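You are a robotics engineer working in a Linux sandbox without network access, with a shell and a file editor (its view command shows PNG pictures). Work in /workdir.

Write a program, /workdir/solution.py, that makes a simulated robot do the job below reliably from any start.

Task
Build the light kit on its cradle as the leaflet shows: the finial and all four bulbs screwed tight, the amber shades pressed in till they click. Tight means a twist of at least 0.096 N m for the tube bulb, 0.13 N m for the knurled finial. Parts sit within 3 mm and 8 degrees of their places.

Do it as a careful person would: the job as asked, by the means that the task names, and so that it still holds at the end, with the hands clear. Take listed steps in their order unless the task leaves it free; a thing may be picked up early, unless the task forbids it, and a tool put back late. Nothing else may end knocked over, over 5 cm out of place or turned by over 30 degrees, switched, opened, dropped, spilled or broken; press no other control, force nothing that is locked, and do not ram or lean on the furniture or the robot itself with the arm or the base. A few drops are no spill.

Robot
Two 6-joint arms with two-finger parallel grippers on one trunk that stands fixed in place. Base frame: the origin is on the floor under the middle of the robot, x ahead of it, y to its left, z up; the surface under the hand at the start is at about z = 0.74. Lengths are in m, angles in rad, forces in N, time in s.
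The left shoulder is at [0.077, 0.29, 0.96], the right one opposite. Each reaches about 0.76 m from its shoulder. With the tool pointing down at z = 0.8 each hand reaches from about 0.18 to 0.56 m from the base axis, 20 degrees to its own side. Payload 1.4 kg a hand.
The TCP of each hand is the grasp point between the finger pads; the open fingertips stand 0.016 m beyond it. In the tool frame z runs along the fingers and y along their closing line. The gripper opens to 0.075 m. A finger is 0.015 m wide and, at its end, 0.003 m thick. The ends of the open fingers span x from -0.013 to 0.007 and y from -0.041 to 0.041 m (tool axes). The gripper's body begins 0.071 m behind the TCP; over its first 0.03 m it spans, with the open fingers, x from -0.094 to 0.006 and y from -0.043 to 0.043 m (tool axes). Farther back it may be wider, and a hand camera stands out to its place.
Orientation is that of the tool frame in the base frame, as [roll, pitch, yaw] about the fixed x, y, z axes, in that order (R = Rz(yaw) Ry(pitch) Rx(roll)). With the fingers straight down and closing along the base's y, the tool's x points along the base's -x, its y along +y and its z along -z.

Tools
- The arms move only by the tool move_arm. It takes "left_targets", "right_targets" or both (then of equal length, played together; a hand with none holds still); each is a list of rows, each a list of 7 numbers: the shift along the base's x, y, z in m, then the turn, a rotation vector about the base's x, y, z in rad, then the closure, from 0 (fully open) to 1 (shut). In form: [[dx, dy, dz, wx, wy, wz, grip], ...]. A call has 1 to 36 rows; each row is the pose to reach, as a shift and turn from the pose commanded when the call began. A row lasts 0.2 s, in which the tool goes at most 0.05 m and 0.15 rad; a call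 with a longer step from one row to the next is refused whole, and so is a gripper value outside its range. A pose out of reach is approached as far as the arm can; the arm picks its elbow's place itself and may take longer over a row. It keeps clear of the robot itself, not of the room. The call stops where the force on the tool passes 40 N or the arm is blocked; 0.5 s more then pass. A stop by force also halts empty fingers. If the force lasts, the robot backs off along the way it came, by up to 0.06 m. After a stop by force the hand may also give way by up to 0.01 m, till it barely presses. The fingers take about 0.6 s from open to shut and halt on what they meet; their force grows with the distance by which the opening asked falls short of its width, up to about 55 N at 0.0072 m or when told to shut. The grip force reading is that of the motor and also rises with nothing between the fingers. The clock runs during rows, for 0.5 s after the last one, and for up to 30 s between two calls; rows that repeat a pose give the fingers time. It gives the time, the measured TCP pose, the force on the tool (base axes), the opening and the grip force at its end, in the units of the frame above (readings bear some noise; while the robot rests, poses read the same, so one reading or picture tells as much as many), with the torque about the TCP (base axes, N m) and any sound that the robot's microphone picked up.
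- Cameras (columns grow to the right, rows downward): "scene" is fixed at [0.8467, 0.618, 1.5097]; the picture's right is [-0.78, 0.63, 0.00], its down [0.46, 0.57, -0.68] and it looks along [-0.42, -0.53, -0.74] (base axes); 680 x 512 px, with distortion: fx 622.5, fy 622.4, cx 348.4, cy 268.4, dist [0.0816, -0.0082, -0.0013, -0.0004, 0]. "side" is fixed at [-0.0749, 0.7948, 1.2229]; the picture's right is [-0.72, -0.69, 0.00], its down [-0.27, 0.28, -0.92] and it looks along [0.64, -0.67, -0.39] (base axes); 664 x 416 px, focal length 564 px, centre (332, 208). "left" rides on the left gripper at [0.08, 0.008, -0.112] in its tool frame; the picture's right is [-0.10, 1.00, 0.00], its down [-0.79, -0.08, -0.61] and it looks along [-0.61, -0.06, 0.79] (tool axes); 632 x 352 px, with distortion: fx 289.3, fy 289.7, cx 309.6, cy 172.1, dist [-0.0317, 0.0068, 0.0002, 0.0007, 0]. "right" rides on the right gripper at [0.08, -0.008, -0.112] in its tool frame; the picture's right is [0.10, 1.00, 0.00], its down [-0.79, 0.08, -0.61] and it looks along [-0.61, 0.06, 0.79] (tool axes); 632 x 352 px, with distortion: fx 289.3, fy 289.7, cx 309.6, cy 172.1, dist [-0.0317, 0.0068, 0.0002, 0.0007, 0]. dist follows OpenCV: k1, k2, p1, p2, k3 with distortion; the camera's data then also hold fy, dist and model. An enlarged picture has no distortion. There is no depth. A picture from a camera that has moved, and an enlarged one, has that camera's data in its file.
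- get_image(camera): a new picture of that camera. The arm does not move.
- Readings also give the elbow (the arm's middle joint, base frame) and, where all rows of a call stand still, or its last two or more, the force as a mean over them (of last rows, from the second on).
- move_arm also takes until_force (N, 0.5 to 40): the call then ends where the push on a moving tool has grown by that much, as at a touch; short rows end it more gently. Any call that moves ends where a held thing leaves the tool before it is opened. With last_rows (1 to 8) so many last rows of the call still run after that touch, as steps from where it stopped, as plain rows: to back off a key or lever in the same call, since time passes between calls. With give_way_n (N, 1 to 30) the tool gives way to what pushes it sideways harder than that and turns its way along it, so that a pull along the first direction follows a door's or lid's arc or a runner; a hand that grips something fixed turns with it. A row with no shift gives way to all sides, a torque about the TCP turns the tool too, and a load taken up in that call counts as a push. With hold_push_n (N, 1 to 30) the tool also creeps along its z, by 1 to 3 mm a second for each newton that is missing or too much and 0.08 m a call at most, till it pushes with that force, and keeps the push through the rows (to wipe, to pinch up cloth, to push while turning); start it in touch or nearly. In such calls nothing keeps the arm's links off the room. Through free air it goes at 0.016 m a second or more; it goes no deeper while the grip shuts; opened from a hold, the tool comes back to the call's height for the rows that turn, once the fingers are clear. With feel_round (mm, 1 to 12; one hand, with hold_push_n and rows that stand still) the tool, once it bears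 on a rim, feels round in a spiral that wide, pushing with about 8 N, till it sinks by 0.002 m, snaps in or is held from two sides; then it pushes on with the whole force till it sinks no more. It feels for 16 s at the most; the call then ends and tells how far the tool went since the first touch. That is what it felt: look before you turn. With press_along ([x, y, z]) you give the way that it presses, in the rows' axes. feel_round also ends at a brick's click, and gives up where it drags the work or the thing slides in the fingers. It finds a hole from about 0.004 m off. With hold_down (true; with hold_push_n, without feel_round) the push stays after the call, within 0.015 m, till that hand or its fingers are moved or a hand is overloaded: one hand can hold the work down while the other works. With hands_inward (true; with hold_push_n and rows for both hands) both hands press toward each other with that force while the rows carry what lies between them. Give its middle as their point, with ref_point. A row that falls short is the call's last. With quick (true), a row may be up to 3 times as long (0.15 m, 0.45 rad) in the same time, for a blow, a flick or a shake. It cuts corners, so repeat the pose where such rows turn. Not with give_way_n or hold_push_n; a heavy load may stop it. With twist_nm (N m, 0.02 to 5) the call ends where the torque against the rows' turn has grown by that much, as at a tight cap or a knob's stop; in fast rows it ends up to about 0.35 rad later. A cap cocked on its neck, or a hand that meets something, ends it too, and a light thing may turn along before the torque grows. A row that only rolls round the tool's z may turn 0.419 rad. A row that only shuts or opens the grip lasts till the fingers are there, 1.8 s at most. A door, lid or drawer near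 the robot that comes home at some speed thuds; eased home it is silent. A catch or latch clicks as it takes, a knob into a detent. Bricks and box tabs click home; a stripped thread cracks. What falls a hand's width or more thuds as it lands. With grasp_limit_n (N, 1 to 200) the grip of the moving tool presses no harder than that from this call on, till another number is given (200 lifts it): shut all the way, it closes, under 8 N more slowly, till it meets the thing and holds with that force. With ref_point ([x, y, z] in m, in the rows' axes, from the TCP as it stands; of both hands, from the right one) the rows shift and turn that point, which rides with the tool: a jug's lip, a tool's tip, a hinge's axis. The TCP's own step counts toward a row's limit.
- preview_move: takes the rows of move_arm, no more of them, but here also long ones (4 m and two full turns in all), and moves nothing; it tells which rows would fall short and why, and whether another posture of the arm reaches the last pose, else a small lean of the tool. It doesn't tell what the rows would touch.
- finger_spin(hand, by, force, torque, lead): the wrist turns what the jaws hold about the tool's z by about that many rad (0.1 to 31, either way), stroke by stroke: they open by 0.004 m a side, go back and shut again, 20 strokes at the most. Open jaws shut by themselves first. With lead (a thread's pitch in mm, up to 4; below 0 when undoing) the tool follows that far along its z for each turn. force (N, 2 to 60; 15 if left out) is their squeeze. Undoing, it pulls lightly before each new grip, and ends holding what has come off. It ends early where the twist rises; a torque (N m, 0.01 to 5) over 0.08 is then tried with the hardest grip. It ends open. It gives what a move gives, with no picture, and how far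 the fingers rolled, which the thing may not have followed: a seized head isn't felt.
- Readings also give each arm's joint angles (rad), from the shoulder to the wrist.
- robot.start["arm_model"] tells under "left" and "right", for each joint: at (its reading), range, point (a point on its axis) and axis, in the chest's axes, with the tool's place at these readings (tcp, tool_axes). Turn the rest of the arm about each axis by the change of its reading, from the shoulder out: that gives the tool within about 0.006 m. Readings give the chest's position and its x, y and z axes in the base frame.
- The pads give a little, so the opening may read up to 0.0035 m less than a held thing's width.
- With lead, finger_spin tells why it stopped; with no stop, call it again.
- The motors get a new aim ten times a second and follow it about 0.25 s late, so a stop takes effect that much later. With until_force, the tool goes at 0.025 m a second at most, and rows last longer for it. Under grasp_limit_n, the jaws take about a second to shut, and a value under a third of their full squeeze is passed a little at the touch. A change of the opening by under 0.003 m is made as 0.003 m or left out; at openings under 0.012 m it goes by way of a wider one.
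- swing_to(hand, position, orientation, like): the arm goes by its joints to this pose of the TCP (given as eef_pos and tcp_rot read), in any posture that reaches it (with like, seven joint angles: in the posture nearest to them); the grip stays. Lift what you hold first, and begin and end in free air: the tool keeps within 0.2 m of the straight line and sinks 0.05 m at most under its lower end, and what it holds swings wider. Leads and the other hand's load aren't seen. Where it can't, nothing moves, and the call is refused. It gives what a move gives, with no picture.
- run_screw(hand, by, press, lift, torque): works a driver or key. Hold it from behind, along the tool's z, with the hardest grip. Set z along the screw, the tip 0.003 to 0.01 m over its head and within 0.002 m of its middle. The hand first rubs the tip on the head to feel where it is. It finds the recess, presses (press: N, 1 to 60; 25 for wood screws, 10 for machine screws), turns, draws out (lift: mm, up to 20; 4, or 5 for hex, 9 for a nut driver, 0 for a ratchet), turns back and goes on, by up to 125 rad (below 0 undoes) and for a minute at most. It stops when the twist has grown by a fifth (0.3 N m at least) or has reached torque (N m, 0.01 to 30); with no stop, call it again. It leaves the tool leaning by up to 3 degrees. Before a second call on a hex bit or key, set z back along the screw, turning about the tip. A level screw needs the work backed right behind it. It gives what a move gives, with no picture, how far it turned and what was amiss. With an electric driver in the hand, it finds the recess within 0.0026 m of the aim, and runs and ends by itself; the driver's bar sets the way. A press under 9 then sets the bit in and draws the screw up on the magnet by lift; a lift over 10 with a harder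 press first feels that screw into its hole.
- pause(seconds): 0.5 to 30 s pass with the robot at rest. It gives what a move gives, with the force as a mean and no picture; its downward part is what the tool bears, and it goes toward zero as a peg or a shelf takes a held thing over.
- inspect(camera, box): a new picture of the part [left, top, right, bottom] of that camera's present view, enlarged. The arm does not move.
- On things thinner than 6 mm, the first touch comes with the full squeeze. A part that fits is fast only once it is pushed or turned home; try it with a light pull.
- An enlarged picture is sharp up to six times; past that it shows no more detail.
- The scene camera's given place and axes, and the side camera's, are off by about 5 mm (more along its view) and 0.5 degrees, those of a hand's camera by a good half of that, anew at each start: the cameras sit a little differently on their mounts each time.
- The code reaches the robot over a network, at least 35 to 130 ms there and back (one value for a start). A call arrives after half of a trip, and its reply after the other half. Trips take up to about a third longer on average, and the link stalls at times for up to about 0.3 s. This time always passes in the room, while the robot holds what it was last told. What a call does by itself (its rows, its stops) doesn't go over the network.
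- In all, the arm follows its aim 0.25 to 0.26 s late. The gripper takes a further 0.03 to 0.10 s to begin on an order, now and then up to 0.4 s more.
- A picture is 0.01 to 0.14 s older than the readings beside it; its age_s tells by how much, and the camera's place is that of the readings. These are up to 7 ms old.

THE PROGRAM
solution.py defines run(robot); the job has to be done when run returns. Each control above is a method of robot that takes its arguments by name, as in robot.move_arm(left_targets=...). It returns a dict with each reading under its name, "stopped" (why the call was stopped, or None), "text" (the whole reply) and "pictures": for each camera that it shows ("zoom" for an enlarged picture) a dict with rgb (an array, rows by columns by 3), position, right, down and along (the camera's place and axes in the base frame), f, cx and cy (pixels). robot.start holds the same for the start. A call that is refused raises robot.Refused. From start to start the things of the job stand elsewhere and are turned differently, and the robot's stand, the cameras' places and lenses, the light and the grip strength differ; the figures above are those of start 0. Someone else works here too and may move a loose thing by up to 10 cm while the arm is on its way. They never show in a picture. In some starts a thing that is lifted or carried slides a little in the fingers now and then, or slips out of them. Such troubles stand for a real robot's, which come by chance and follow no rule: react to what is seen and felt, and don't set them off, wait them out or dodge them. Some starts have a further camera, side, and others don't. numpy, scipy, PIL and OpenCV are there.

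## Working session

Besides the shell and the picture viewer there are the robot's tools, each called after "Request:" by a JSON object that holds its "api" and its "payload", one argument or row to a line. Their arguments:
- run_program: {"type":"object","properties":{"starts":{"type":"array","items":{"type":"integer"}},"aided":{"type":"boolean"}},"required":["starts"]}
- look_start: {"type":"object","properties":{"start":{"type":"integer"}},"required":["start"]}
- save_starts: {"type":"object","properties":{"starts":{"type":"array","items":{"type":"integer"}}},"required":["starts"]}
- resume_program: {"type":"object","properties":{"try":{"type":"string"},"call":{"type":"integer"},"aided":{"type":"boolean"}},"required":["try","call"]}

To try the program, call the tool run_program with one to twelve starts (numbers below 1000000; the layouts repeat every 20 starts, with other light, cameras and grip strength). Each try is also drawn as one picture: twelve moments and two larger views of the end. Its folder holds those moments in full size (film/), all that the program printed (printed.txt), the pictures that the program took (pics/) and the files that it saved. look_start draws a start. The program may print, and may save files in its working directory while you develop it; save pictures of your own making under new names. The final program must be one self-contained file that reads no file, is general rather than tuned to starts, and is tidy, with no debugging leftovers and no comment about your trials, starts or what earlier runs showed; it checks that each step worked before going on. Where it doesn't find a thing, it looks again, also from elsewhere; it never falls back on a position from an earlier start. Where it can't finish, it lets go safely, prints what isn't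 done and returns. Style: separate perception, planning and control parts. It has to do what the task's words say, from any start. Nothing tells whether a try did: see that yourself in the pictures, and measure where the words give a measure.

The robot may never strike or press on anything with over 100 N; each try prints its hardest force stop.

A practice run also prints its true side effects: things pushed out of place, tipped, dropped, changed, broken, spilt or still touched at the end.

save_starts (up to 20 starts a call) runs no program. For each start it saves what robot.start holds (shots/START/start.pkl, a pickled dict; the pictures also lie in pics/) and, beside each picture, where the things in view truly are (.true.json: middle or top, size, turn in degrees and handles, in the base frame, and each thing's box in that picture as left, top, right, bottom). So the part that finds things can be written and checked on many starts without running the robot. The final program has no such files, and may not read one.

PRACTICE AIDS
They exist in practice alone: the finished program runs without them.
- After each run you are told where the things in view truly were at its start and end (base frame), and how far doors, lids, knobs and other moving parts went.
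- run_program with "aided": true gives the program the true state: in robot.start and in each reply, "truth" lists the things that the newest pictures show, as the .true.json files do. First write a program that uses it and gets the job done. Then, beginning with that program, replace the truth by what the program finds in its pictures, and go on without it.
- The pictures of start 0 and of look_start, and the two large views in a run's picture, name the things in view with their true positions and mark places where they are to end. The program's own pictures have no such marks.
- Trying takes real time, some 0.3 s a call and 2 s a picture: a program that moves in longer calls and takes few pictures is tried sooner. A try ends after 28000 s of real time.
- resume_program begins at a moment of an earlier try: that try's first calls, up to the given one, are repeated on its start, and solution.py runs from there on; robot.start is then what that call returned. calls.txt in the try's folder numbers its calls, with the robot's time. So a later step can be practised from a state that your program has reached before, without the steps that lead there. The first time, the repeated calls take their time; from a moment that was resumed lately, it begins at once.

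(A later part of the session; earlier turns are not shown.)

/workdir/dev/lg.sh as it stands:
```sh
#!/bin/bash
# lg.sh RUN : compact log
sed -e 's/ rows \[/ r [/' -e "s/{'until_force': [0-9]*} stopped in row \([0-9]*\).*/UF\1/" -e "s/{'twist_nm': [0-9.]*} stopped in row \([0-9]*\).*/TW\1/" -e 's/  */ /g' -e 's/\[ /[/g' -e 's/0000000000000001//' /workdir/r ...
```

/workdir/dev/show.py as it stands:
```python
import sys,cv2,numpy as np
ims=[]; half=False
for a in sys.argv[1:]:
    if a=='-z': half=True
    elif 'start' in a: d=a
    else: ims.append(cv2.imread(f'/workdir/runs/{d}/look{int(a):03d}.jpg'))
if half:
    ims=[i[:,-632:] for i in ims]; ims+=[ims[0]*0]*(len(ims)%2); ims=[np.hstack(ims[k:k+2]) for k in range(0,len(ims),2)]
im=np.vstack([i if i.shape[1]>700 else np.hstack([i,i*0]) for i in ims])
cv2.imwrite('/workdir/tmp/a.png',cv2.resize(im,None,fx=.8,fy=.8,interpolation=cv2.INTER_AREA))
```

Request:
{"api": "run_program", "payload": {
  "starts": [40,41,42,43,44,45,46,47,48,49,50,51]
}}

```text
start 40: the program ran to its end; ended at 1564 s after 1140 calls; force stops 0; side effects: none; picture: runs/027_start40/film.png
truly, at the start (base frame, m): shade cup middle [0.593, -0.02, 0.755], turned -90.0 degrees; socket sleeve middle [0.413, 0.47, 0.766], turned -90.0 degrees; shade cup middle [0.593, -0.11, 0.755], turned -90.0 degrees; socket sleeve middle [0.413, 0.412, 0.766], turned -90.0 degrees; shade cup middle [0.503, -0.02, 0.755], turned -90.0 degrees; socket sleeve middle [0.413, 0.354, 0.766], turned -90.0 degrees; shade cup middle [0.503, -0.11, 0.755], turned -90.0 degrees; socket sleeve middle [0.413, 0.296, 0.766], turned -90.0 degrees; center cap middle [0.383, 0.16, 0.756], turned -90.0 degrees; finial neck middle [0.383,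 0.228, 0.76], turned -90.0 degrees; tube bulb middle [0.413, 0.035, 0.79], turned 90.0 degrees; amber shade middle [0.593, 0.43, 0.799], turned 90.0 degrees; tube bulb middle [0.413, -0.028, 0.79], turned 90.0 degrees; amber shade middle [0.593, 0.335, 0.799], turned 90.0 degrees; tube bulb middle [0.413, -0.091, 0.79], turned 90.0 degrees; amber shade middle [0.498, 0.43, 0.799], turned 90.0 degrees
truly, at the end (base frame, m): shade cup middle [0.448, 0.234, 0.801], turned -20.0 degrees; socket sleeve middle [0.596, 0.086, 0.815], turned -133.0 degrees; shade cup middle [0.449, 0.086, 0.801], turned -63.0 degrees; socket sleeve middle [0.597, 0.235, 0.815], turned -110.0 degrees; shade cup middle [0.597, 0.086, 0.801], turned -99.0 degrees; socket sleeve middle [0.449, 0.235, 0.815], turned -94.0 degrees; shade cup middle [0.597, 0.234, 0.801], turned 19.0 degrees; socket sleeve middle [0.449, 0.086, 0.815], turned -139.0 degrees; center cap middle [0.523, 0.161, 0.808], turned -80.0 degrees; finial neck middle [0.523, 0.16, 0.826], turned -95.0 degrees; tube bulb middle [0.448, 0.235, 0.856], turned -88.0 degrees; amber shade middle [0.597, 0.234, 0.848], turned 55.0 degrees; tube bulb middle [0.448, 0.086, 0.856], turned -149.0 degrees; amber shade middle [0.449, 0.086, 0.848], turned 55.0 degrees; tube bulb middle [0.596, 0.235, 0.856], turned -170.0 degrees; amber shade middle [0.597, 0.086, 0.848], turned 59.0 degrees
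1140 calls 1564 s; 19 done; The light kit is built.

start 41: the program ran to its end; ended at 1501 s after 1188 calls; force stops 0; side effects: none; picture: runs/027_start41/film.png
truly, at the start (base frame, m): shade cup middle [0.593, -0.02, 0.755], turned -90.0 degrees; socket sleeve middle [0.413, 0.47, 0.766], turned -90.0 degrees; shade cup middle [0.593, -0.11, 0.755], turned -90.0 degrees; socket sleeve middle [0.413, 0.412, 0.766], turned -90.0 degrees; shade cup middle [0.503, -0.02, 0.755], turned -90.0 degrees; socket sleeve middle [0.413, 0.354, 0.766], turned -90.0 degrees; shade cup middle [0.503, -0.11, 0.755], turned -90.0 degrees; socket sleeve middle [0.413, 0.296, 0.766], turned -90.0 degrees; center cap middle [0.383, 0.16, 0.756], turned -90.0 degrees; finial neck middle [0.383, 0.228, 0.76], turned -90.0 degrees; tube bulb middle [0.413, 0.035, 0.79], turned 90.0 degrees; amber shade middle [0.593, 0.43, 0.799], turned 90.0 degrees; tube bulb middle [0.413, -0.028, 0.79], turned 90.0 degrees; amber shade middle [0.593, 0.335, 0.799], turned 90.0 degrees; tube bulb middle [0.413, -0.091, 0.79], turned 90.0 degrees; amber shade middle [0.498, 0.43, 0.799], turned 90.0 degrees
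truly, at the end (base frame, m): shade cup middle [0.449, 0.235, 0.801], turned -87.0 degrees; socket sleeve middle [0.596, 0.086, 0.815], turned -136.0 degrees; shade cup middle [0.449, 0.086, 0.801], turned -65.0 degrees; socket sleeve middle [0.598, 0.235, 0.815], turned -119.0 degrees; shade cup middle [0.596, 0.086, 0.801], turned -106.0 degrees; socket sleeve middle [0.449, 0.235, 0.815], turned -89.0 degrees; shade cup middle [0.598, 0.235, 0.801], turned 15.0 degrees; socket sleeve middle [0.449, 0.087, 0.815], turned -140.0 degrees; center cap middle [0.523, 0.161, 0.808], turned -81.0 degrees; finial neck middle [0.523, 0.161, 0.826], turned -95.0 degrees; tube bulb middle [0.449, 0.235, 0.856], turned -89.0 degrees; amber shade middle [0.598, 0.235, 0.848], turned 51.0 degrees; tube bulb middle [0.448, 0.087, 0.856], turned -145.0 degrees; amber shade middle [0.449, 0.086, 0.848], turned 89.0 degrees; tube bulb middle [0.597, 0.235, 0.856], turned -164.0 degrees; amber shade middle [0.596, 0.086, 0.848], turned 60.0 degrees
1188 calls 1502 s; 19 done;  a part has been moved; The light kit is built.

start 42: the program ran to its end; ended at 503 s after 417 calls; force stops 0; side effects: none; picture: runs/027_start42/film.png
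truly, at the start (base frame, m): shade cup middle [0.593, -0.02, 0.755], turned -90.0 degrees; socket sleeve middle [0.413, 0.47, 0.766], turned -90.0 degrees; shade cup middle [0.593, -0.11, 0.755], turned -90.0 degrees; socket sleeve middle [0.413, 0.412, 0.766], turned -90.0 degrees; shade cup middle [0.503, -0.02, 0.755], turned -90.0 degrees; socket sleeve middle [0.413, 0.354, 0.766], turned -90.0 degrees; shade cup middle [0.503, -0.11, 0.755], turned -90.0 degrees; socket sleeve middle [0.413, 0.296, 0.766], turned -90.0 degrees; center cap middle [0.383, 0.16, 0.756], turned -90.0 degrees; finial neck middle [0.383, 0.228, 0.76], turned -90.0 degrees; tube bulb middle [0.413, 0.035, 0.79], turned 90.0 degrees; amber shade middle [0.593, 0.43, 0.799], turned 90.0 degrees; tube bulb middle [0.413, -0.028, 0.79], turned 90.0 degrees; amber shade middle [0.593, 0.335, 0.799], turned 90.0 degrees; tube bulb middle [0.413, -0.091, 0.79], turned 90.0 degrees; amber shade middle [0.498, 0.43, 0.799], turned 90.0 degrees
truly, at the end (base frame, m): shade cup middle [0.593, -0.02, 0.755], turned -90.0 degrees; socket sleeve middle [0.413, 0.47, 0.766], turned -90.0 degrees; shade cup middle [0.593, -0.11, 0.755], turned -90.0 degrees; socket sleeve middle [0.413, 0.412, 0.766], turned -90.0 degrees; shade cup middle [0.598, 0.234, 0.801], turned -13.0 degrees; socket sleeve middle [0.413, 0.354, 0.766], turned -90.0 degrees; shade cup middle [0.597, 0.084, 0.801], turned -31.0 degrees; socket sleeve middle [0.413, 0.296, 0.766], turned -90.0 degrees; center cap middle [0.523, 0.16, 0.808], turned -80.0 degrees; finial neck middle [0.523, 0.16, 0.826], turned -100.0 degrees; tube bulb middle [0.413, 0.035, 0.79], turned 90.0 degrees; amber shade middle [0.593, 0.43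, 0.799], turned 90.0 degrees; tube bulb middle [0.413, -0.028, 0.79], turned 90.0 degrees; amber shade middle [0.593, 0.335, 0.799], turned 90.0 degrees; tube bulb middle [0.413, -0.091, 0.79], turned 90.0 degrees; amber shade middle [0.498, 0.43, 0.799], turned 90.0 degrees
417 calls 503 s; 5 done;  the cup isn't where it should be;  the cup isn't where it should be;  the cup isn't where it should be;  the cup isn't where it should be;  the cup isn't where it should be;  the cup isn't where it should be;  the cup isn't where it should be; Not done: near right cup, near left cup, far right sleeve, far left sleeve, near right sleeve, near

start 43: the program ran to its end; ended at 1600 s after 1156 calls; force stops 0; side effects: none; picture: runs/027_start43/film.png
truly, at the start (base frame, m): shade cup middle [0.593, -0.02, 0.755], turned -90.0 degrees; socket sleeve middle [0.413, 0.47, 0.766], turned -90.0 degrees; shade cup middle [0.593, -0.11, 0.755], turned -90.0 degrees; socket sleeve middle [0.413, 0.412, 0.766], turned -90.0 degrees; shade cup middle [0.503, -0.02, 0.755], turned -90.0 degrees; socket sleeve middle [0.413, 0.354, 0.766], turned -90.0 degrees; shade cup middle [0.503, -0.11, 0.755], turned -90.0 degrees; socket sleeve middle [0.413, 0.296, 0.766], turned -90.0 degrees; center cap middle [0.383, 0.16, 0.756], turned -90.0 degrees; finial neck middle [0.383, 0.228, 0.76], turned -90.0 degrees; tube bulb middle [0.413, 0.035, 0.79], turned 90.0 degrees; amber shade middle [0.593, 0.43, 0.799], turned 90.0 degrees; tube bulb middle [0.413, -0.028, 0.79], turned 90.0 degrees; amber shade middle [0.593, 0.335, 0.799], turned 90.0 degrees; tube bulb middle [0.413, -0.091, 0.79], turned 90.0 degrees; amber shade middle [0.498, 0.43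, 0.799], turned 90.0 degrees
truly, at the end (base frame, m): shade cup middle [0.449, 0.235, 0.801], turned -128.0 degrees; socket sleeve middle [0.597, 0.087, 0.815], turned -135.0 degrees; shade cup middle [0.448, 0.087, 0.801], turned -71.0 degrees; socket sleeve middle [0.596, 0.235, 0.815], turned -109.0 degrees; shade cup middle [0.597, 0.086, 0.801], turned -100.0 degrees; socket sleeve middle [0.449, 0.235, 0.815], turned -89.0 degrees; shade cup middle [0.597, 0.235, 0.801], turned 8.0 degrees; socket sleeve middle [0.448, 0.087, 0.815], turned -137.0 degrees; center cap middle [0.523, 0.161, 0.808], turned -86.0 degrees; finial neck middle [0.522, 0.161, 0.826], turned -98.0 degrees; tube bulb middle [0.448, 0.087, 0.856], turned -167.0 degrees; amber shade middle [0.597, 0.235, 0.848], turned 54.0 degrees; tube bulb middle [0.448, 0.235, 0.856], turned -131.0 degrees; amber shade middle [0.449, 0.235, 0.848], turned 75.0 degrees; tube bulb middle [0.597, 0.235, 0.856], turned -180.0 degrees; amber shade middle [0.597, 0.086, 0.848], turned 58.0 degrees
1156 calls 1600 s; 19 done; The light kit is built.

start 44: the program ran to its end; ended at 1556 s after 1106 calls; force stops 0; side effects: none; picture: runs/027_start44/film.png
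truly, at the start (base frame, m): shade cup middle [0.593, -0.02, 0.755], turned -90.0 degrees; socket sleeve middle [0.413, 0.47, 0.766], turned -90.0 degrees; shade cup middle [0.593, -0.11, 0.755], turned -90.0 degrees; socket sleeve middle [0.413, 0.412, 0.766], turned -90.0 degrees; shade cup middle [0.503, -0.02, 0.755], turned -90.0 degrees; socket sleeve middle [0.413, 0.354, 0.766], turned -90.0 degrees; shade cup middle [0.503, -0.11, 0.755], turned -90.0 degrees; socket sleeve middle [0.413, 0.296, 0.766], turned -90.0 degrees; center cap middle [0.383, 0.16, 0.756], turned -90.0 degrees; finial neck middle [0.383, 0.228, 0.76], turned -90.0 degrees; tube bulb middle [0.413, 0.035, 0.79], turned 90.0 degrees; amber shade middle [0.593, 0.43, 0.799], turned 90.0 degrees; tube bulb middle [0.413, -0.028, 0.79], turned 90.0 degrees; amber shade middle [0.593, 0.335, 0.799], turned 90.0 degrees; tube bulb middle [0.413, -0.091, 0.79], turned 90.0 degrees; amber shade middle [0.498, 0.43, 0.799], turned 90.0 degrees
truly, at the end (base frame, m): shade cup middle [0.448, 0.234, 0.801], turned -85.0 degrees; socket sleeve middle [0.596, 0.085, 0.815], turned -135.0 degrees; shade cup middle [0.447, 0.087, 0.801], turned -59.0 degrees; socket sleeve middle [0.596, 0.234, 0.815], turned -112.0 degrees; shade cup middle [0.597, 0.085, 0.801], turned -105.0 degrees; socket sleeve middle [0.447, 0.234, 0.815], turned -90.0 degrees; shade cup middle [0.597, 0.234, 0.801], turned 15.0 degrees; socket sleeve middle [0.448, 0.085, 0.815], turned -125.0 degrees; center cap middle [0.521, 0.16, 0.808], turned -80.0 degrees; finial neck middle [0.521, 0.16, 0.826], turned -100.0 degrees; tube bulb middle [0.448, 0.234, 0.856], turned 130.0 degrees; amber shade middle [0.597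, 0.085, 0.848], turned 40.0 degrees; tube bulb middle [0.448, 0.086, 0.856], turned -144.0 degrees; amber shade middle [0.597, 0.234, 0.848], turned 59.0 degrees; tube bulb middle [0.596, 0.234, 0.856], turned -160.0 degrees; amber shade middle [0.447, 0.087, 0.848], turned 45.0 degrees
1106 calls 1556 s; 19 done;  a part has been moved; The light kit is built.

start 45: the program ran to its end; ended at 533 s after 441 calls; force stops 0; side effects: none; picture: runs/027_start45/film.png
truly, at the start (base frame, m): shade cup middle [0.593, -0.02, 0.755], turned -90.0 degrees; socket sleeve middle [0.413, 0.47, 0.766], turned -90.0 degrees; shade cup middle [0.593, -0.11, 0.755], turned -90.0 degrees; socket sleeve middle [0.413, 0.412, 0.766], turned -90.0 degrees; shade cup middle [0.503, -0.02, 0.755], turned -90.0 degrees; socket sleeve middle [0.413, 0.354, 0.766], turned -90.0 degrees; shade cup middle [0.503, -0.11, 0.755], turned -90.0 degrees; socket sleeve middle [0.413, 0.296, 0.766], turned -90.0 degrees; center cap middle [0.383, 0.16, 0.756], turned -90.0 degrees; finial neck middle [0.383, 0.228, 0.76], turned -90.0 degrees; tube bulb middle [0.413, 0.035, 0.79], turned 90.0 degrees; amber shade middle [0.593, 0.43, 0.799], turned 90.0 degrees; tube bulb middle [0.413, -0.028, 0.79], turned 90.0 degrees; amber shade middle [0.593, 0.335, 0.799], turned 90.0 degrees; tube bulb middle [0.413, -0.091, 0.79], turned 90.0 degrees; amber shade middle [0.498, 0.43, 0.799], turned 90.0 degrees
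truly, at the end (base frame, m): shade cup middle [0.599, 0.234, 0.801], turned -40.0 degrees; socket sleeve middle [0.413, 0.47, 0.766], turned -90.0 degrees; shade cup middle [0.538, -0.061, 0.755], turned 126.0 degrees; socket sleeve middle [0.413, 0.412, 0.766], turned -90.0 degrees; shade cup middle [0.448, 0.086, 0.801], turned -67.0 degrees; socket sleeve middle [0.413, 0.354, 0.766], turned -90.0 degrees; shade cup middle [0.597, 0.085, 0.801], turned -25.0 degrees; socket sleeve middle [0.413, 0.296, 0.766], turned -90.0 degrees; center cap middle [0.524, 0.16, 0.808], turned -86.0 degrees; finial neck middle [0.523, 0.16, 0.826], turned -96.0 degrees; tube bulb middle [0.413, 0.035, 0.79], turned 90.0 degrees; amber shade middle [0.593, 0.43, 0.799], turned 90.0 degrees; tube bulb middle [0.413, -0.028, 0.79], turned 90.0 degrees; amber shade middle [0.593, 0.335, 0.799], turned 90.0 degrees; tube bulb middle [0.413, -0.091, 0.79], turned 90.0 degrees; amber shade middle [0.498, 0.43, 0.799], turned 90.0 degrees
435 calls 533 s; 6 done;  the cup isn't where it should be;  the cup left the fingers;  the cup isn't where it should be;  row 5 steps farther than a row can; nothing moved;  row 5 steps farther than a row can; nothing moved;  row 4 steps farther than a row can; nothing moved;  row 3 steps farther than a row can; nothing moved;  row 2 steps farther than a row can; nothing moved; Not done: near left cup, far right sleeve, far left sleeve, near right sleeve, near left sleeve, far

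start 46: the program ran to its end; ended at 1507 s after 1152 calls; force stops 0; side effects: none; picture: runs/027_start46/film.png
truly, at the start (base frame, m): shade cup middle [0.593, -0.02, 0.755], turned -90.0 degrees; socket sleeve middle [0.413, 0.47, 0.766], turned -90.0 degrees; shade cup middle [0.593, -0.11, 0.755], turned -90.0 degrees; socket sleeve middle [0.413, 0.412, 0.766], turned -90.0 degrees; shade cup middle [0.503, -0.02, 0.755], turned -90.0 degrees; socket sleeve middle [0.413, 0.354, 0.766], turned -90.0 degrees; shade cup middle [0.503, -0.11, 0.755], turned -90.0 degrees; socket sleeve middle [0.413, 0.296, 0.766], turned -90.0 degrees; center cap middle [0.383, 0.16, 0.756], turned -90.0 degrees; finial neck middle [0.383, 0.228, 0.76], turned -90.0 degrees; tube bulb middle [0.413, 0.035, 0.79], turned 90.0 degrees; amber shade middle [0.593, 0.43, 0.799], turned 90.0 degrees; tube bulb middle [0.413, -0.028, 0.79], turned 90.0 degrees; amber shade middle [0.593, 0.335, 0.799], turned 90.0 degrees; tube bulb middle [0.413, -0.091, 0.79], turned 90.0 degrees; amber shade middle [0.498, 0.43, 0.799], turned 90.0 degrees
truly, at the end (base frame, m): shade cup middle [0.45, 0.235, 0.801], turned -5.0 degrees; socket sleeve middle [0.597, 0.086, 0.815], turned -134.0 degrees; shade cup middle [0.448, 0.087, 0.801], turned -64.0 degrees; socket sleeve middle [0.598, 0.235, 0.815], turned -109.0 degrees; shade cup middle [0.598, 0.086, 0.801], turned -100.0 degrees; socket sleeve middle [0.45, 0.235, 0.815], turned -89.0 degrees; shade cup middle [0.598, 0.234, 0.801], turned 28.0 degrees; socket sleeve middle [0.448, 0.087, 0.815], turned -143.0 degrees; center cap middle [0.523, 0.16, 0.808], turned -80.0 degrees; finial neck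 middle [0.523, 0.16, 0.826], turned -94.0 degrees; tube bulb middle [0.449, 0.235, 0.856], turned -90.0 degrees; amber shade middle [0.598, 0.234, 0.848], turned 52.0 degrees; tube bulb middle [0.448, 0.087, 0.856], turned -164.0 degrees; amber shade middle [0.45, 0.235, 0.848], turned 75.0 degrees; tube bulb middle [0.598, 0.234, 0.856], turned -175.0 degrees; amber shade middle [0.598, 0.086, 0.848], turned 57.0 degrees
1152 calls 1506 s; 19 done; The light kit is built.

start 47: the program ran to its end; ended at 1498 s after 1118 calls; force stops 0; side effects: none; picture: runs/027_start47/film.png
truly, at the start (base frame, m): shade cup middle [0.593, -0.02, 0.755], turned -90.0 degrees; socket sleeve middle [0.413, 0.47, 0.766], turned -90.0 degrees; shade cup middle [0.593, -0.11, 0.755], turned -90.0 degrees; socket sleeve middle [0.413, 0.412, 0.766], turned -90.0 degrees; shade cup middle [0.503, -0.02, 0.755], turned -90.0 degrees; socket sleeve middle [0.413, 0.354, 0.766], turned -90.0 degrees; shade cup middle [0.503, -0.11, 0.755], turned -90.0 degrees; socket sleeve middle [0.413, 0.296, 0.766], turned -90.0 degrees; center cap middle [0.383, 0.16, 0.756], turned -90.0 degrees; finial neck middle [0.383, 0.228, 0.76], turned -90.0 degrees; tube bulb middle [0.413, 0.035, 0.79], turned 90.0 degrees; amber shade middle [0.593, 0.43, 0.799], turned 90.0 degrees; tube bulb middle [0.413, -0.028, 0.79], turned 90.0 degrees; amber shade middle [0.593, 0.335, 0.799], turned 90.0 degrees; tube bulb middle [0.413, -0.091, 0.79], turned 90.0 degrees; amber shade middle [0.498, 0.43, 0.799], turned 90.0 degrees
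truly, at the end (base frame, m): shade cup middle [0.449, 0.235, 0.801], turned -20.0 degrees; socket sleeve middle [0.597, 0.085, 0.815], turned -133.0 degrees; shade cup middle [0.449, 0.086, 0.801], turned -65.0 degrees; socket sleeve middle [0.599, 0.234, 0.815], turned -115.0 degrees; shade cup middle [0.598, 0.085, 0.801], turned -105.0 degrees; socket sleeve middle [0.45, 0.235, 0.815], turned -90.0 degrees; shade cup middle [0.599, 0.234, 0.801], turned 15.0 degrees; socket sleeve middle [0.449, 0.086, 0.815], turned -140.0 degrees; center cap middle [0.523, 0.16, 0.808], turned -81.0 degrees; finial neck middle [0.523, 0.16, 0.826], turned -96.0 degrees; tube bulb middle [0.45, 0.235, 0.856], turned -95.0 degrees; amber shade middle [0.599, 0.234, 0.848], turned 51.0 degrees; tube bulb middle [0.448, 0.087, 0.856], turned -145.0 degrees; amber shade middle [0.449, 0.086, 0.848], turned 55.0 degrees; tube bulb middle [0.598, 0.234, 0.856], turned -170.0 degrees; amber shade middle [0.598, 0.085, 0.848], turned 59.0 degrees
1118 calls 1498 s; 19 done; The light kit is built.

start 48: the program ran to its end; ended at 1609 s after 1275 calls; force stops 0; side effects: none; picture: runs/027_start48/film.png
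truly, at the start (base frame, m): shade cup middle [0.593, -0.02, 0.755], turned -90.0 degrees; socket sleeve middle [0.413, 0.47, 0.766], turned -90.0 degrees; shade cup middle [0.593, -0.11, 0.755], turned -90.0 degrees; socket sleeve middle [0.413, 0.412, 0.766], turned -90.0 degrees; shade cup middle [0.503, -0.02, 0.755], turned -90.0 degrees; socket sleeve middle [0.413, 0.354, 0.766], turned -90.0 degrees; shade cup middle [0.503, -0.11, 0.755], turned -90.0 degrees; socket sleeve middle [0.413, 0.296, 0.766], turned -90.0 degrees; center cap middle [0.383, 0.16, 0.756], turned -90.0 degrees; finial neck middle [0.383, 0.228, 0.76], turned -90.0 degrees; tube bulb middle [0.413, 0.035, 0.79], turned 90.0 degrees; amber shade middle [0.593, 0.43, 0.799], turned 90.0 degrees; tube bulb middle [0.413, -0.028, 0.79], turned 90.0 degrees; amber shade middle [0.593, 0.335, 0.799], turned 90.0 degrees; tube bulb middle [0.413, -0.091, 0.79], turned 90.0 degrees; amber shade middle [0.498, 0.43, 0.799], turned 90.0 degrees
truly, at the end (base frame, m): shade cup middle [0.45, 0.234, 0.801], turned -11.0 degrees; socket sleeve middle [0.597, 0.085, 0.815], turned -134.0 degrees; shade cup middle [0.449, 0.086, 0.801], turned -66.0 degrees; socket sleeve middle [0.597, 0.234, 0.815], turned -111.0 degrees; shade cup middle [0.598, 0.085, 0.801], turned -100.0 degrees; socket sleeve middle [0.45, 0.234, 0.815], turned -90.0 degrees; shade cup middle [0.597, 0.234, 0.801], turned 7.0 degrees; socket sleeve middle [0.449, 0.086, 0.815], turned -139.0 degrees; center cap middle [0.523, 0.16, 0.808], turned -80.0 degrees; finial neck middle [0.523, 0.159, 0.826], turned -94.0 degrees; tube bulb middle [0.449, 0.235, 0.856], turned -80.0 degrees; amber shade middle [0.597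, 0.234, 0.848], turned 54.0 degrees; tube bulb middle [0.448, 0.086, 0.856], turned -166.0 degrees; amber shade middle [0.45, 0.234, 0.848], turned 104.0 degrees; tube bulb middle [0.598, 0.234, 0.856], turned -160.0 degrees; amber shade middle [0.598, 0.085, 0.848], turned 55.0 degrees
1275 calls 1609 s; 19 done;  the near left bulb doesn't get tight; The light kit is built.

start 49: the program ran to its end; ended at 1530 s after 1183 calls; force stops 0; side effects: none; picture: runs/027_start49/film.png
truly, at the start (base frame, m): shade cup middle [0.593, -0.02, 0.755], turned -90.0 degrees; socket sleeve middle [0.413, 0.47, 0.766], turned -90.0 degrees; shade cup middle [0.593, -0.11, 0.755], turned -90.0 degrees; socket sleeve middle [0.413, 0.412, 0.766], turned -90.0 degrees; shade cup middle [0.503, -0.02, 0.755], turned -90.0 degrees; socket sleeve middle [0.413, 0.354, 0.766], turned -90.0 degrees; shade cup middle [0.503, -0.11, 0.755], turned -90.0 degrees; socket sleeve middle [0.413, 0.296, 0.766], turned -90.0 degrees; center cap middle [0.383, 0.16, 0.756], turned -90.0 degrees; finial neck middle [0.383, 0.228, 0.76], turned -90.0 degrees; tube bulb middle [0.413, 0.035, 0.79], turned 90.0 degrees; amber shade middle [0.593, 0.43, 0.799], turned 90.0 degrees; tube bulb middle [0.413, -0.028, 0.79], turned 90.0 degrees; amber shade middle [0.593, 0.335, 0.799], turned 90.0 degrees; tube bulb middle [0.413, -0.091, 0.79], turned 90.0 degrees; amber shade middle [0.498, 0.43, 0.799], turned 90.0 degrees
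truly, at the end (base frame, m): shade cup middle [0.449, 0.235, 0.801], turned -85.0 degrees; socket sleeve middle [0.596, 0.086, 0.815], turned -132.0 degrees; shade cup middle [0.449, 0.086, 0.801], turned -62.0 degrees; socket sleeve middle [0.597, 0.234, 0.815], turned -117.0 degrees; shade cup middle [0.597, 0.086, 0.801], turned -102.0 degrees; socket sleeve middle [0.45, 0.234, 0.815], turned -90.0 degrees; shade cup middle [0.597, 0.234, 0.801], turned 14.0 degrees; socket sleeve middle [0.449, 0.086, 0.815], turned -140.0 degrees; center cap middle [0.524, 0.161, 0.808], turned -81.0 degrees; finial neck middle [0.524, 0.161, 0.826], turned -95.0 degrees; tube bulb middle [0.45, 0.235, 0.856], turned -89.0 degrees; amber shade middle [0.597, 0.234, 0.848], turned 55.0 degrees; tube bulb middle [0.448, 0.087, 0.856], turned -145.0 degrees; amber shade middle [0.449, 0.086, 0.848], turned 55.0 degrees; tube bulb middle [0.598, 0.234, 0.856], turned -166.0 degrees; amber shade middle [0.597, 0.086, 0.848], turned 59.0 degrees
1183 calls 1530 s; 19 done; The light kit is built.

start 50: the program ran to its end; ended at 1561 s after 1220 calls; force stops 0; side effects: none; picture: runs/027_start50/film.png
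truly, at the start (base frame, m): shade cup middle [0.593, -0.02, 0.755], turned -90.0 degrees; socket sleeve middle [0.413, 0.47, 0.766], turned -90.0 degrees; shade cup middle [0.593, -0.11, 0.755], turned -90.0 degrees; socket sleeve middle [0.413, 0.412, 0.766], turned -90.0 degrees; shade cup middle [0.503, -0.02, 0.755], turned -90.0 degrees; socket sleeve middle [0.413, 0.354, 0.766], turned -90.0 degrees; shade cup middle [0.503, -0.11, 0.755], turned -90.0 degrees; socket sleeve middle [0.413, 0.296, 0.766], turned -90.0 degrees; center cap middle [0.383, 0.16, 0.756], turned -90.0 degrees; finial neck middle [0.383, 0.228, 0.76], turned -90.0 degrees; tube bulb middle [0.413, 0.035, 0.79], turned 90.0 degrees; amber shade middle [0.593, 0.43, 0.799], turned 90.0 degrees; tube bulb middle [0.413, -0.028, 0.79], turned 90.0 degrees; amber shade middle [0.593, 0.335, 0.799], turned 90.0 degrees; tube bulb middle [0.413, -0.091, 0.79], turned 90.0 degrees; amber shade middle [0.498, 0.43, 0.799], turned 90.0 degrees
truly, at the end (base frame, m): shade cup middle [0.448, 0.234, 0.801], turned -86.0 degrees; socket sleeve middle [0.597, 0.087, 0.815], turned -134.0 degrees; shade cup middle [0.449, 0.086, 0.801], turned -76.0 degrees; socket sleeve middle [0.597, 0.235, 0.815], turned -114.0 degrees; shade cup middle [0.597, 0.086, 0.801], turned -110.0 degrees; socket sleeve middle [0.448, 0.234, 0.815], turned -93.0 degrees; shade cup middle [0.597, 0.234, 0.801], turned 15.0 degrees; socket sleeve middle [0.449, 0.086, 0.815], turned -141.0 degrees; center cap middle [0.522, 0.161, 0.808], turned -80.0 degrees; finial neck middle [0.522, 0.161, 0.826], turned -95.0 degrees; tube bulb middle [0.448, 0.235, 0.856], turned -84.0 degrees; amber shade middle [0.597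, 0.086, 0.848], turned 100.0 degrees; tube bulb middle [0.448, 0.087, 0.856], turned -140.0 degrees; amber shade middle [0.449, 0.086, 0.848], turned 54.0 degrees; tube bulb middle [0.596, 0.235, 0.856], turned -174.0 degrees; amber shade middle [0.597, 0.234, 0.848], turned 55.0 degrees
1220 calls 1561 s; 19 done; The light kit is built.

start 51: the program ran to its end; ended at 1541 s after 1100 calls; force stops 0; side effects: none; picture: runs/027_start51/film.png
truly, at the start (base frame, m): shade cup middle [0.593, -0.02, 0.755], turned -90.0 degrees; socket sleeve middle [0.413, 0.47, 0.766], turned -90.0 degrees; shade cup middle [0.593, -0.11, 0.755], turned -90.0 degrees; socket sleeve middle [0.413, 0.412, 0.766], turned -90.0 degrees; shade cup middle [0.503, -0.02, 0.755], turned -90.0 degrees; socket sleeve middle [0.413, 0.354, 0.766], turned -90.0 degrees; shade cup middle [0.503, -0.11, 0.755], turned -90.0 degrees; socket sleeve middle [0.413, 0.296, 0.766], turned -90.0 degrees; center cap middle [0.383, 0.16, 0.756], turned -90.0 degrees; finial neck middle [0.383, 0.228, 0.76], turned -90.0 degrees; tube bulb middle [0.413, 0.035, 0.79], turned 90.0 degrees; amber shade middle [0.593, 0.43, 0.799], turned 90.0 degrees; tube bulb middle [0.413, -0.028, 0.79], turned 90.0 degrees; amber shade middle [0.593, 0.335, 0.799], turned 90.0 degrees; tube bulb middle [0.413, -0.091, 0.79], turned 90.0 degrees; amber shade middle [0.498, 0.43, 0.799], turned 90.0 degrees
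truly, at the end (base frame, m): shade cup middle [0.449, 0.234, 0.801], turned -17.0 degrees; socket sleeve middle [0.597, 0.086, 0.815], turned -134.0 degrees; shade cup middle [0.448, 0.086, 0.801], turned -65.0 degrees; socket sleeve middle [0.597, 0.235, 0.815], turned -116.0 degrees; shade cup middle [0.598, 0.086, 0.801], turned -104.0 degrees; socket sleeve middle [0.449, 0.235, 0.815], turned -90.0 degrees; shade cup middle [0.597, 0.234, 0.801], turned 16.0 degrees; socket sleeve middle [0.449, 0.086, 0.815], turned -140.0 degrees; center cap middle [0.523, 0.162, 0.808], turned -96.0 degrees; finial neck middle [0.522, 0.161, 0.826], turned -96.0 degrees; tube bulb middle [0.448, 0.235, 0.856], turned -88.0 degrees; amber shade middle [0.597, 0.234, 0.848], turned 53.0 degrees; tube bulb middle [0.448, 0.087, 0.856], turned -145.0 degrees; amber shade middle [0.448, 0.086, 0.848], turned 55.0 degrees; tube bulb middle [0.597, 0.235, 0.856], turned -167.0 degrees; amber shade middle [0.598, 0.086, 0.848], turned 56.0 degrees
1100 calls 1540 s; 19 done;  the cap left the fingers; The light kit is built.
```

```bash
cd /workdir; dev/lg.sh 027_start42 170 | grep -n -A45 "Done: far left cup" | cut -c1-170
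```

```text
137:Done: far left cup
138-[319 408s] PLAN near right cup right [70. -270.] c0.29 h8 l25 b12 20/25 50/25 [0. 105.]
139-[338 427s] mount [-4.48 -1.53 8.55 5.43 0.71 -2.76]
140-[341 431s] look 75 right 952 pts 0.04 cup0.00 cup0.02
141-[342 431s] audit cup [70.35 -180.23 0.09] sup 0.00 score 0.03
142-[343 431s] audit cup [70.42 -270.24 0.18] sup 0.02 score 0.03
143-[343 431s] unseen #75 cup [70.4 -270.2 0.2] tilt [-0.1 0. ] sup 0.02
144-Setback: the cup isn't where it should be
145-[348 436s] rivals 2 2 0.49
146-[349 436s] rival cup [71. -180. 1.] [-0.03 0.02 1. ] 0.49 0.43
147-[349 436s] rival cup [71. -179. 13.] [-0. 0.01 -1. ] 0.43 0.46
148-[349 436s] fitted #77 cup [70.4 -179.7 -0.1] tilt [-0. 0.] sup 0.76
149-[349 436s] rivals 2 2 0.43
150-[350 436s] rival cup [71. -270. 0.] [-0.01 -0. 1. ] 0.49 0.41
151-[350 436s] rival cup [71. -270. 13.] [0.01 0.01 -1. ] 0.43 0.46
152-[350 436s] fitted #78 cup [70.5 -270. -0.1] tilt [-0. 0.] sup 0.72
153-[350 436s] missing []
154-[350 436s] PLAN near right cup right [71. -270.] c0.57 h8 l35 b13 30/35 45/35 [5. 95.]
155-[353 442s] look 79 right 1212 pts 0.04 shade0.00 shade0.00 cup0.04 cup0.02
156-[354 442s] audit cup [70.21 -179.86 -0.14] sup 0.04 score 0.04
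157-[355 442s] audit cup [70.56 -270.02 -0.06] sup 0.02 score 0.03
158-[355 442s] unseen #79 cup [70.6 -270. -0.1] tilt [-0. 0.] sup 0.02
159-Setback: the cup isn't where it should be
160-[360 447s] rivals 2 2 0.50
161-[361 447s] rival cup [70. -180. 1.] [0.01 -0.03 1. ] 0.47 0.41
162-[361 447s] rival cup [71. -180. 13.] [-0. -0.01 -1. ] 0.42 0.41
163-[361 447s] fitted #81 cup [70.3 -180.3 -0.1] tilt [-0. -0.] sup 0.75
164-[361 447s] rivals 2 2 0.46
165-[362 447s] rival cup [71. -270. 0.] [-0. -0.01 1. ] 0.48 0.41
166-[362 447s] rival cup [71. -270. 13.] [0.01 -0. -1. ] 0.43 0.43
167-[362 447s] fitted #82 cup [70.6 -270.6 -0.1] tilt [-0. -0.] sup 0.71
168-[362 447s] missing []
169-[362 447s] PLAN near right cup right [71. -271.] c0.57 h8 l35 b13 30/35 45/35 [5. 95.]
170-[365 453s] look 83 right 1205 pts 0.04 shade0.00 cup0.03 cup0.02
171-[366 453s] audit cup [70.25 -180.43 -0.08] sup 0.03 score 0.04
172-[367 453s] audit cup [70.61 -270.57 -0.12] sup 0.02 score 0.03
173-[367 453s] unseen #83 cup [70.6 -270.6 -0.1] tilt [-0. -0.] sup 0.02
174-Setback: the cup isn't where it should be
175-[372 458s] rivals 2 2 0.47
176-[373 458s] rival cup [71. -180. 1.] [-0.02 0. 1. ] 0.49 0.44
177-[373 458s] rival cup [71. -180. 13.] [0.01 -0.01 -1. ] 0.43 0.46
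178-[373 458s] fitted #85 cup [71.2 -179.6 0. ] tilt [-0. -0.] sup 0.76
179-[373 458s] rivals 2 2 0.41
180-[374 458s] rival cup [72. -270. 1.] [-0.02 0.01 1. ] 0.46 0.33
181-[374 458s] rival cup [71. -270. 13.] [0.01 0. -1. ] 0.42 0.37
182-[374 458s] fitted #86 cup [71.6 -269.9 0. ] tilt [-0. -0.] sup 0.71
```

```bash
cd /workdir && dev/lg.sh 027_start45 190 | grep -A200 "Done: near right cup" | grep -v -e rival | cut -c1-190 | head -70
```

```text
Done: near right cup
[329 417s] PLAN near left cup right [71. -270.] c1.69 h8 l45 b14 30/45 55/45 [45. 65.]
[348 437s] mount [-3.53 2.64 -0.09 3.53 -2.26 -0.49]
[351 441s] seen #84 cup [70.8 -270.1 0. ] tilt [-0. 0.] sup 0.70
[354 444s] JUMP cup 0.33>0.29 [2. 1. 0. 0. 0. 0.]
[355 444s] seen #85 cup [71.8 -269.2 -0.1] tilt [-0.3 -0.1] sup 0.78
[355 444s] line [1.08 1.01 0.6 2.98 -12.99 1.46]
[361 450s] unsettled [0.06 1.26 0.76 2.74 -1.93 3.91] [-2.11 0.97 2.82 -3.18 2.18 -3.04]
[365 453s] held #86 cup [69.9 -271.4 33. ] tilt [0.5 0.5] sup 0.68
[366 457s] r 18 r [43.64 -228.15 169.69] F [-0.8 -1.2 -0.1] T [0.01 -0.03 0.01] w 30.4 g 0 heard: thud stopped in row 7 (right hand): the held thing left the tool; the commanded pose is now 
Setback: the cup left the fingers
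[372 462s] fitted #88 cup [71.2 -270.2 12.5] tilt [0. 0. -1.] sup 0.73
[372 462s] missing []
[372 462s] PLAN board[5. -265. 29.][0. 1. 0.] right [71. -270.][0. 0. -1.] c3.10 h5 l-135 b13 32/45 -90/-45 [-180. -165.]
[375 481s] seen #89 cup [71.3 -269.8 12.8] tilt [-0. 0. -1.] sup 0.63
[379 484s] seen #90 cup [71.5 -269.8 12.8] tilt [0. 0. -1.] sup 0.68
[379 484s] line [-0.32 0.45 -0.99 -3.97 1.86 -1.43]
[384 489s] held #91 cup [68.3 -271.3 39.9] tilt [-0.02 -0.01 -1. ] sup 0.59
[385 493s] r 24 r [47.14 -274.01 98.45] F [0.2 -0.1 -0.4] T [-0.01 0.01 0.01] w 56.8 g 16 right hand out of reach, approached as far as the arm can: row 11 (row 11: the arm can't take that p
[396 503s] over #93 cup [5.4 -265.7 33.1] tilt [-0. 1. 0.] sup 0.74
[397 504s] down #93 cup [6.1 -265.3 25.2] tilt [-0. 1. 0.] sup 0.74
[409 512s] unsettled [0.47 -1.2 0.49 -4.06 3.28 -3.7 ] [2.29 -1.64 0.02 5.87 -6.5 -2.45]
[409 512s] over #95 cup [4.6 -262.7 33.5] tilt [-0. 1. 0.] sup 0.76
[411 514s] down #95 cup [6.7 -264.2 30. ] tilt [0. 1. 0.] sup 0.76
[415 516s] look 96 right 706 pts 0.18 cup0.00
[416 516s] audit cup [5. -265.4 29. ] sup 0.00 score 0.03
[416 516s] unseen #96 cup [5. -265.4 29. ] tilt [0. 1. 0.] sup 0.00
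Setback: the cup isn't where it should be
Setback: row 5 steps farther than a row can; nothing moved
Setback: row 5 steps farther than a row can; nothing moved
Setback: row 4 steps farther than a row can; nothing moved
Setback: row 3 steps farther than a row can; nothing moved
Setback: row 2 steps farther than a row can; nothing moved
Setback: row 3 steps farther than a row can; nothing moved
Not done: near left cup, far right sleeve, far left sleeve, near right sleeve, near left sleeve, far right bulb, far left bulb, near right bulb, near left bulb, far right shade, far left sha
```

```bash
cd /workdir && python3 dev/show.py 027_start42 74 75 027_start45 88 90; dev/lg.sh 027_start45 150 | grep -B5 "fitted #88"; grep -h mount runs/027_start*/log.txt | awk '{$1="";$2="";print}' | tr '\n' ';' | cut -c1-1200
```

```text
[366 457s] r 18 r [43.64 -228.15 169.69] F [-0.8 -1.2 -0.1] T [0.01 -0.03 0.01] w 30.4 g 0 heard: thud stopped in row 7 (right hand): the held thing l
Setback: the cup left the fingers
[371 462s] rivals 2 2 0.44
[372 462s] rival cup [72. -270. 0.] [-0.01 -0.01 1. ] 0.48 0.37
[372 462s] rival cup [71. -270. 13.] [0.01 -0.01 -1. ] 0.42 0.43
[372 462s] fitted #88 cup [71.2 -270.2 12.5] tilt [0. 0. -1.] sup 0.73
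  mount [-2.31 -0.16 0.21 6.83 -0.65 -2.05];  l 24 rows [ -2.02 -2.09 106.71] F [-0.8 0.9 -1.4] T [ 0.19 0.12 -0.14] w 20.4 g 55 {'twist_nm': 0.14} stopped in row 10 (left hand): the torque grew by the amount asked; the commanded pose is now the measured one;  mount [ 0.4 -1.05 2.21 2.56 -1.33 -1.66];  l 15 rows [ 69.69 -75.19 115.67] F [ 0.5 0.7 -0.6] T [ 0.04 -0.06 -0.19] w 30.9 g 16 {'twist_nm': 0.14} stopped in row 7 (left hand): the torque grew by the amount asked; the commanded pose is now the measured one;  l 16 rows [ 74.17 72.88 115.48] F [-1.4 0. 0.2] T [ 0.05 -0.04 -0.12] w 30.6 g 16 {'twist_nm': 0.14} stopped in row 8 (left hand): the torque grew by the amount asked; the commanded pose is now the measured one;  l 24 rows [-74.61 -74.91 113.88] F [-0.1 0.8 -0.7] T [ 0.07 0.06 -0.12] w 30.9 g 16 {'twist_nm': 0.14} stopped in row 13 (left hand): the torque grew by the amount asked; the commanded pose is now the measured one;  l 24 rows [-74.35 73.82 115.52] F [-0.1 0.5 0.3] T [-0.11 -0.08 -0.12] w 30.9 g 16 {'twist_nm': 0.14} stopped in row 7 (left hand): the torque grew by the amount asked; the commanded pose is now the measured one;  mount [ 1.94 -0.63 -0.06 2.02 -0.72 2
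```

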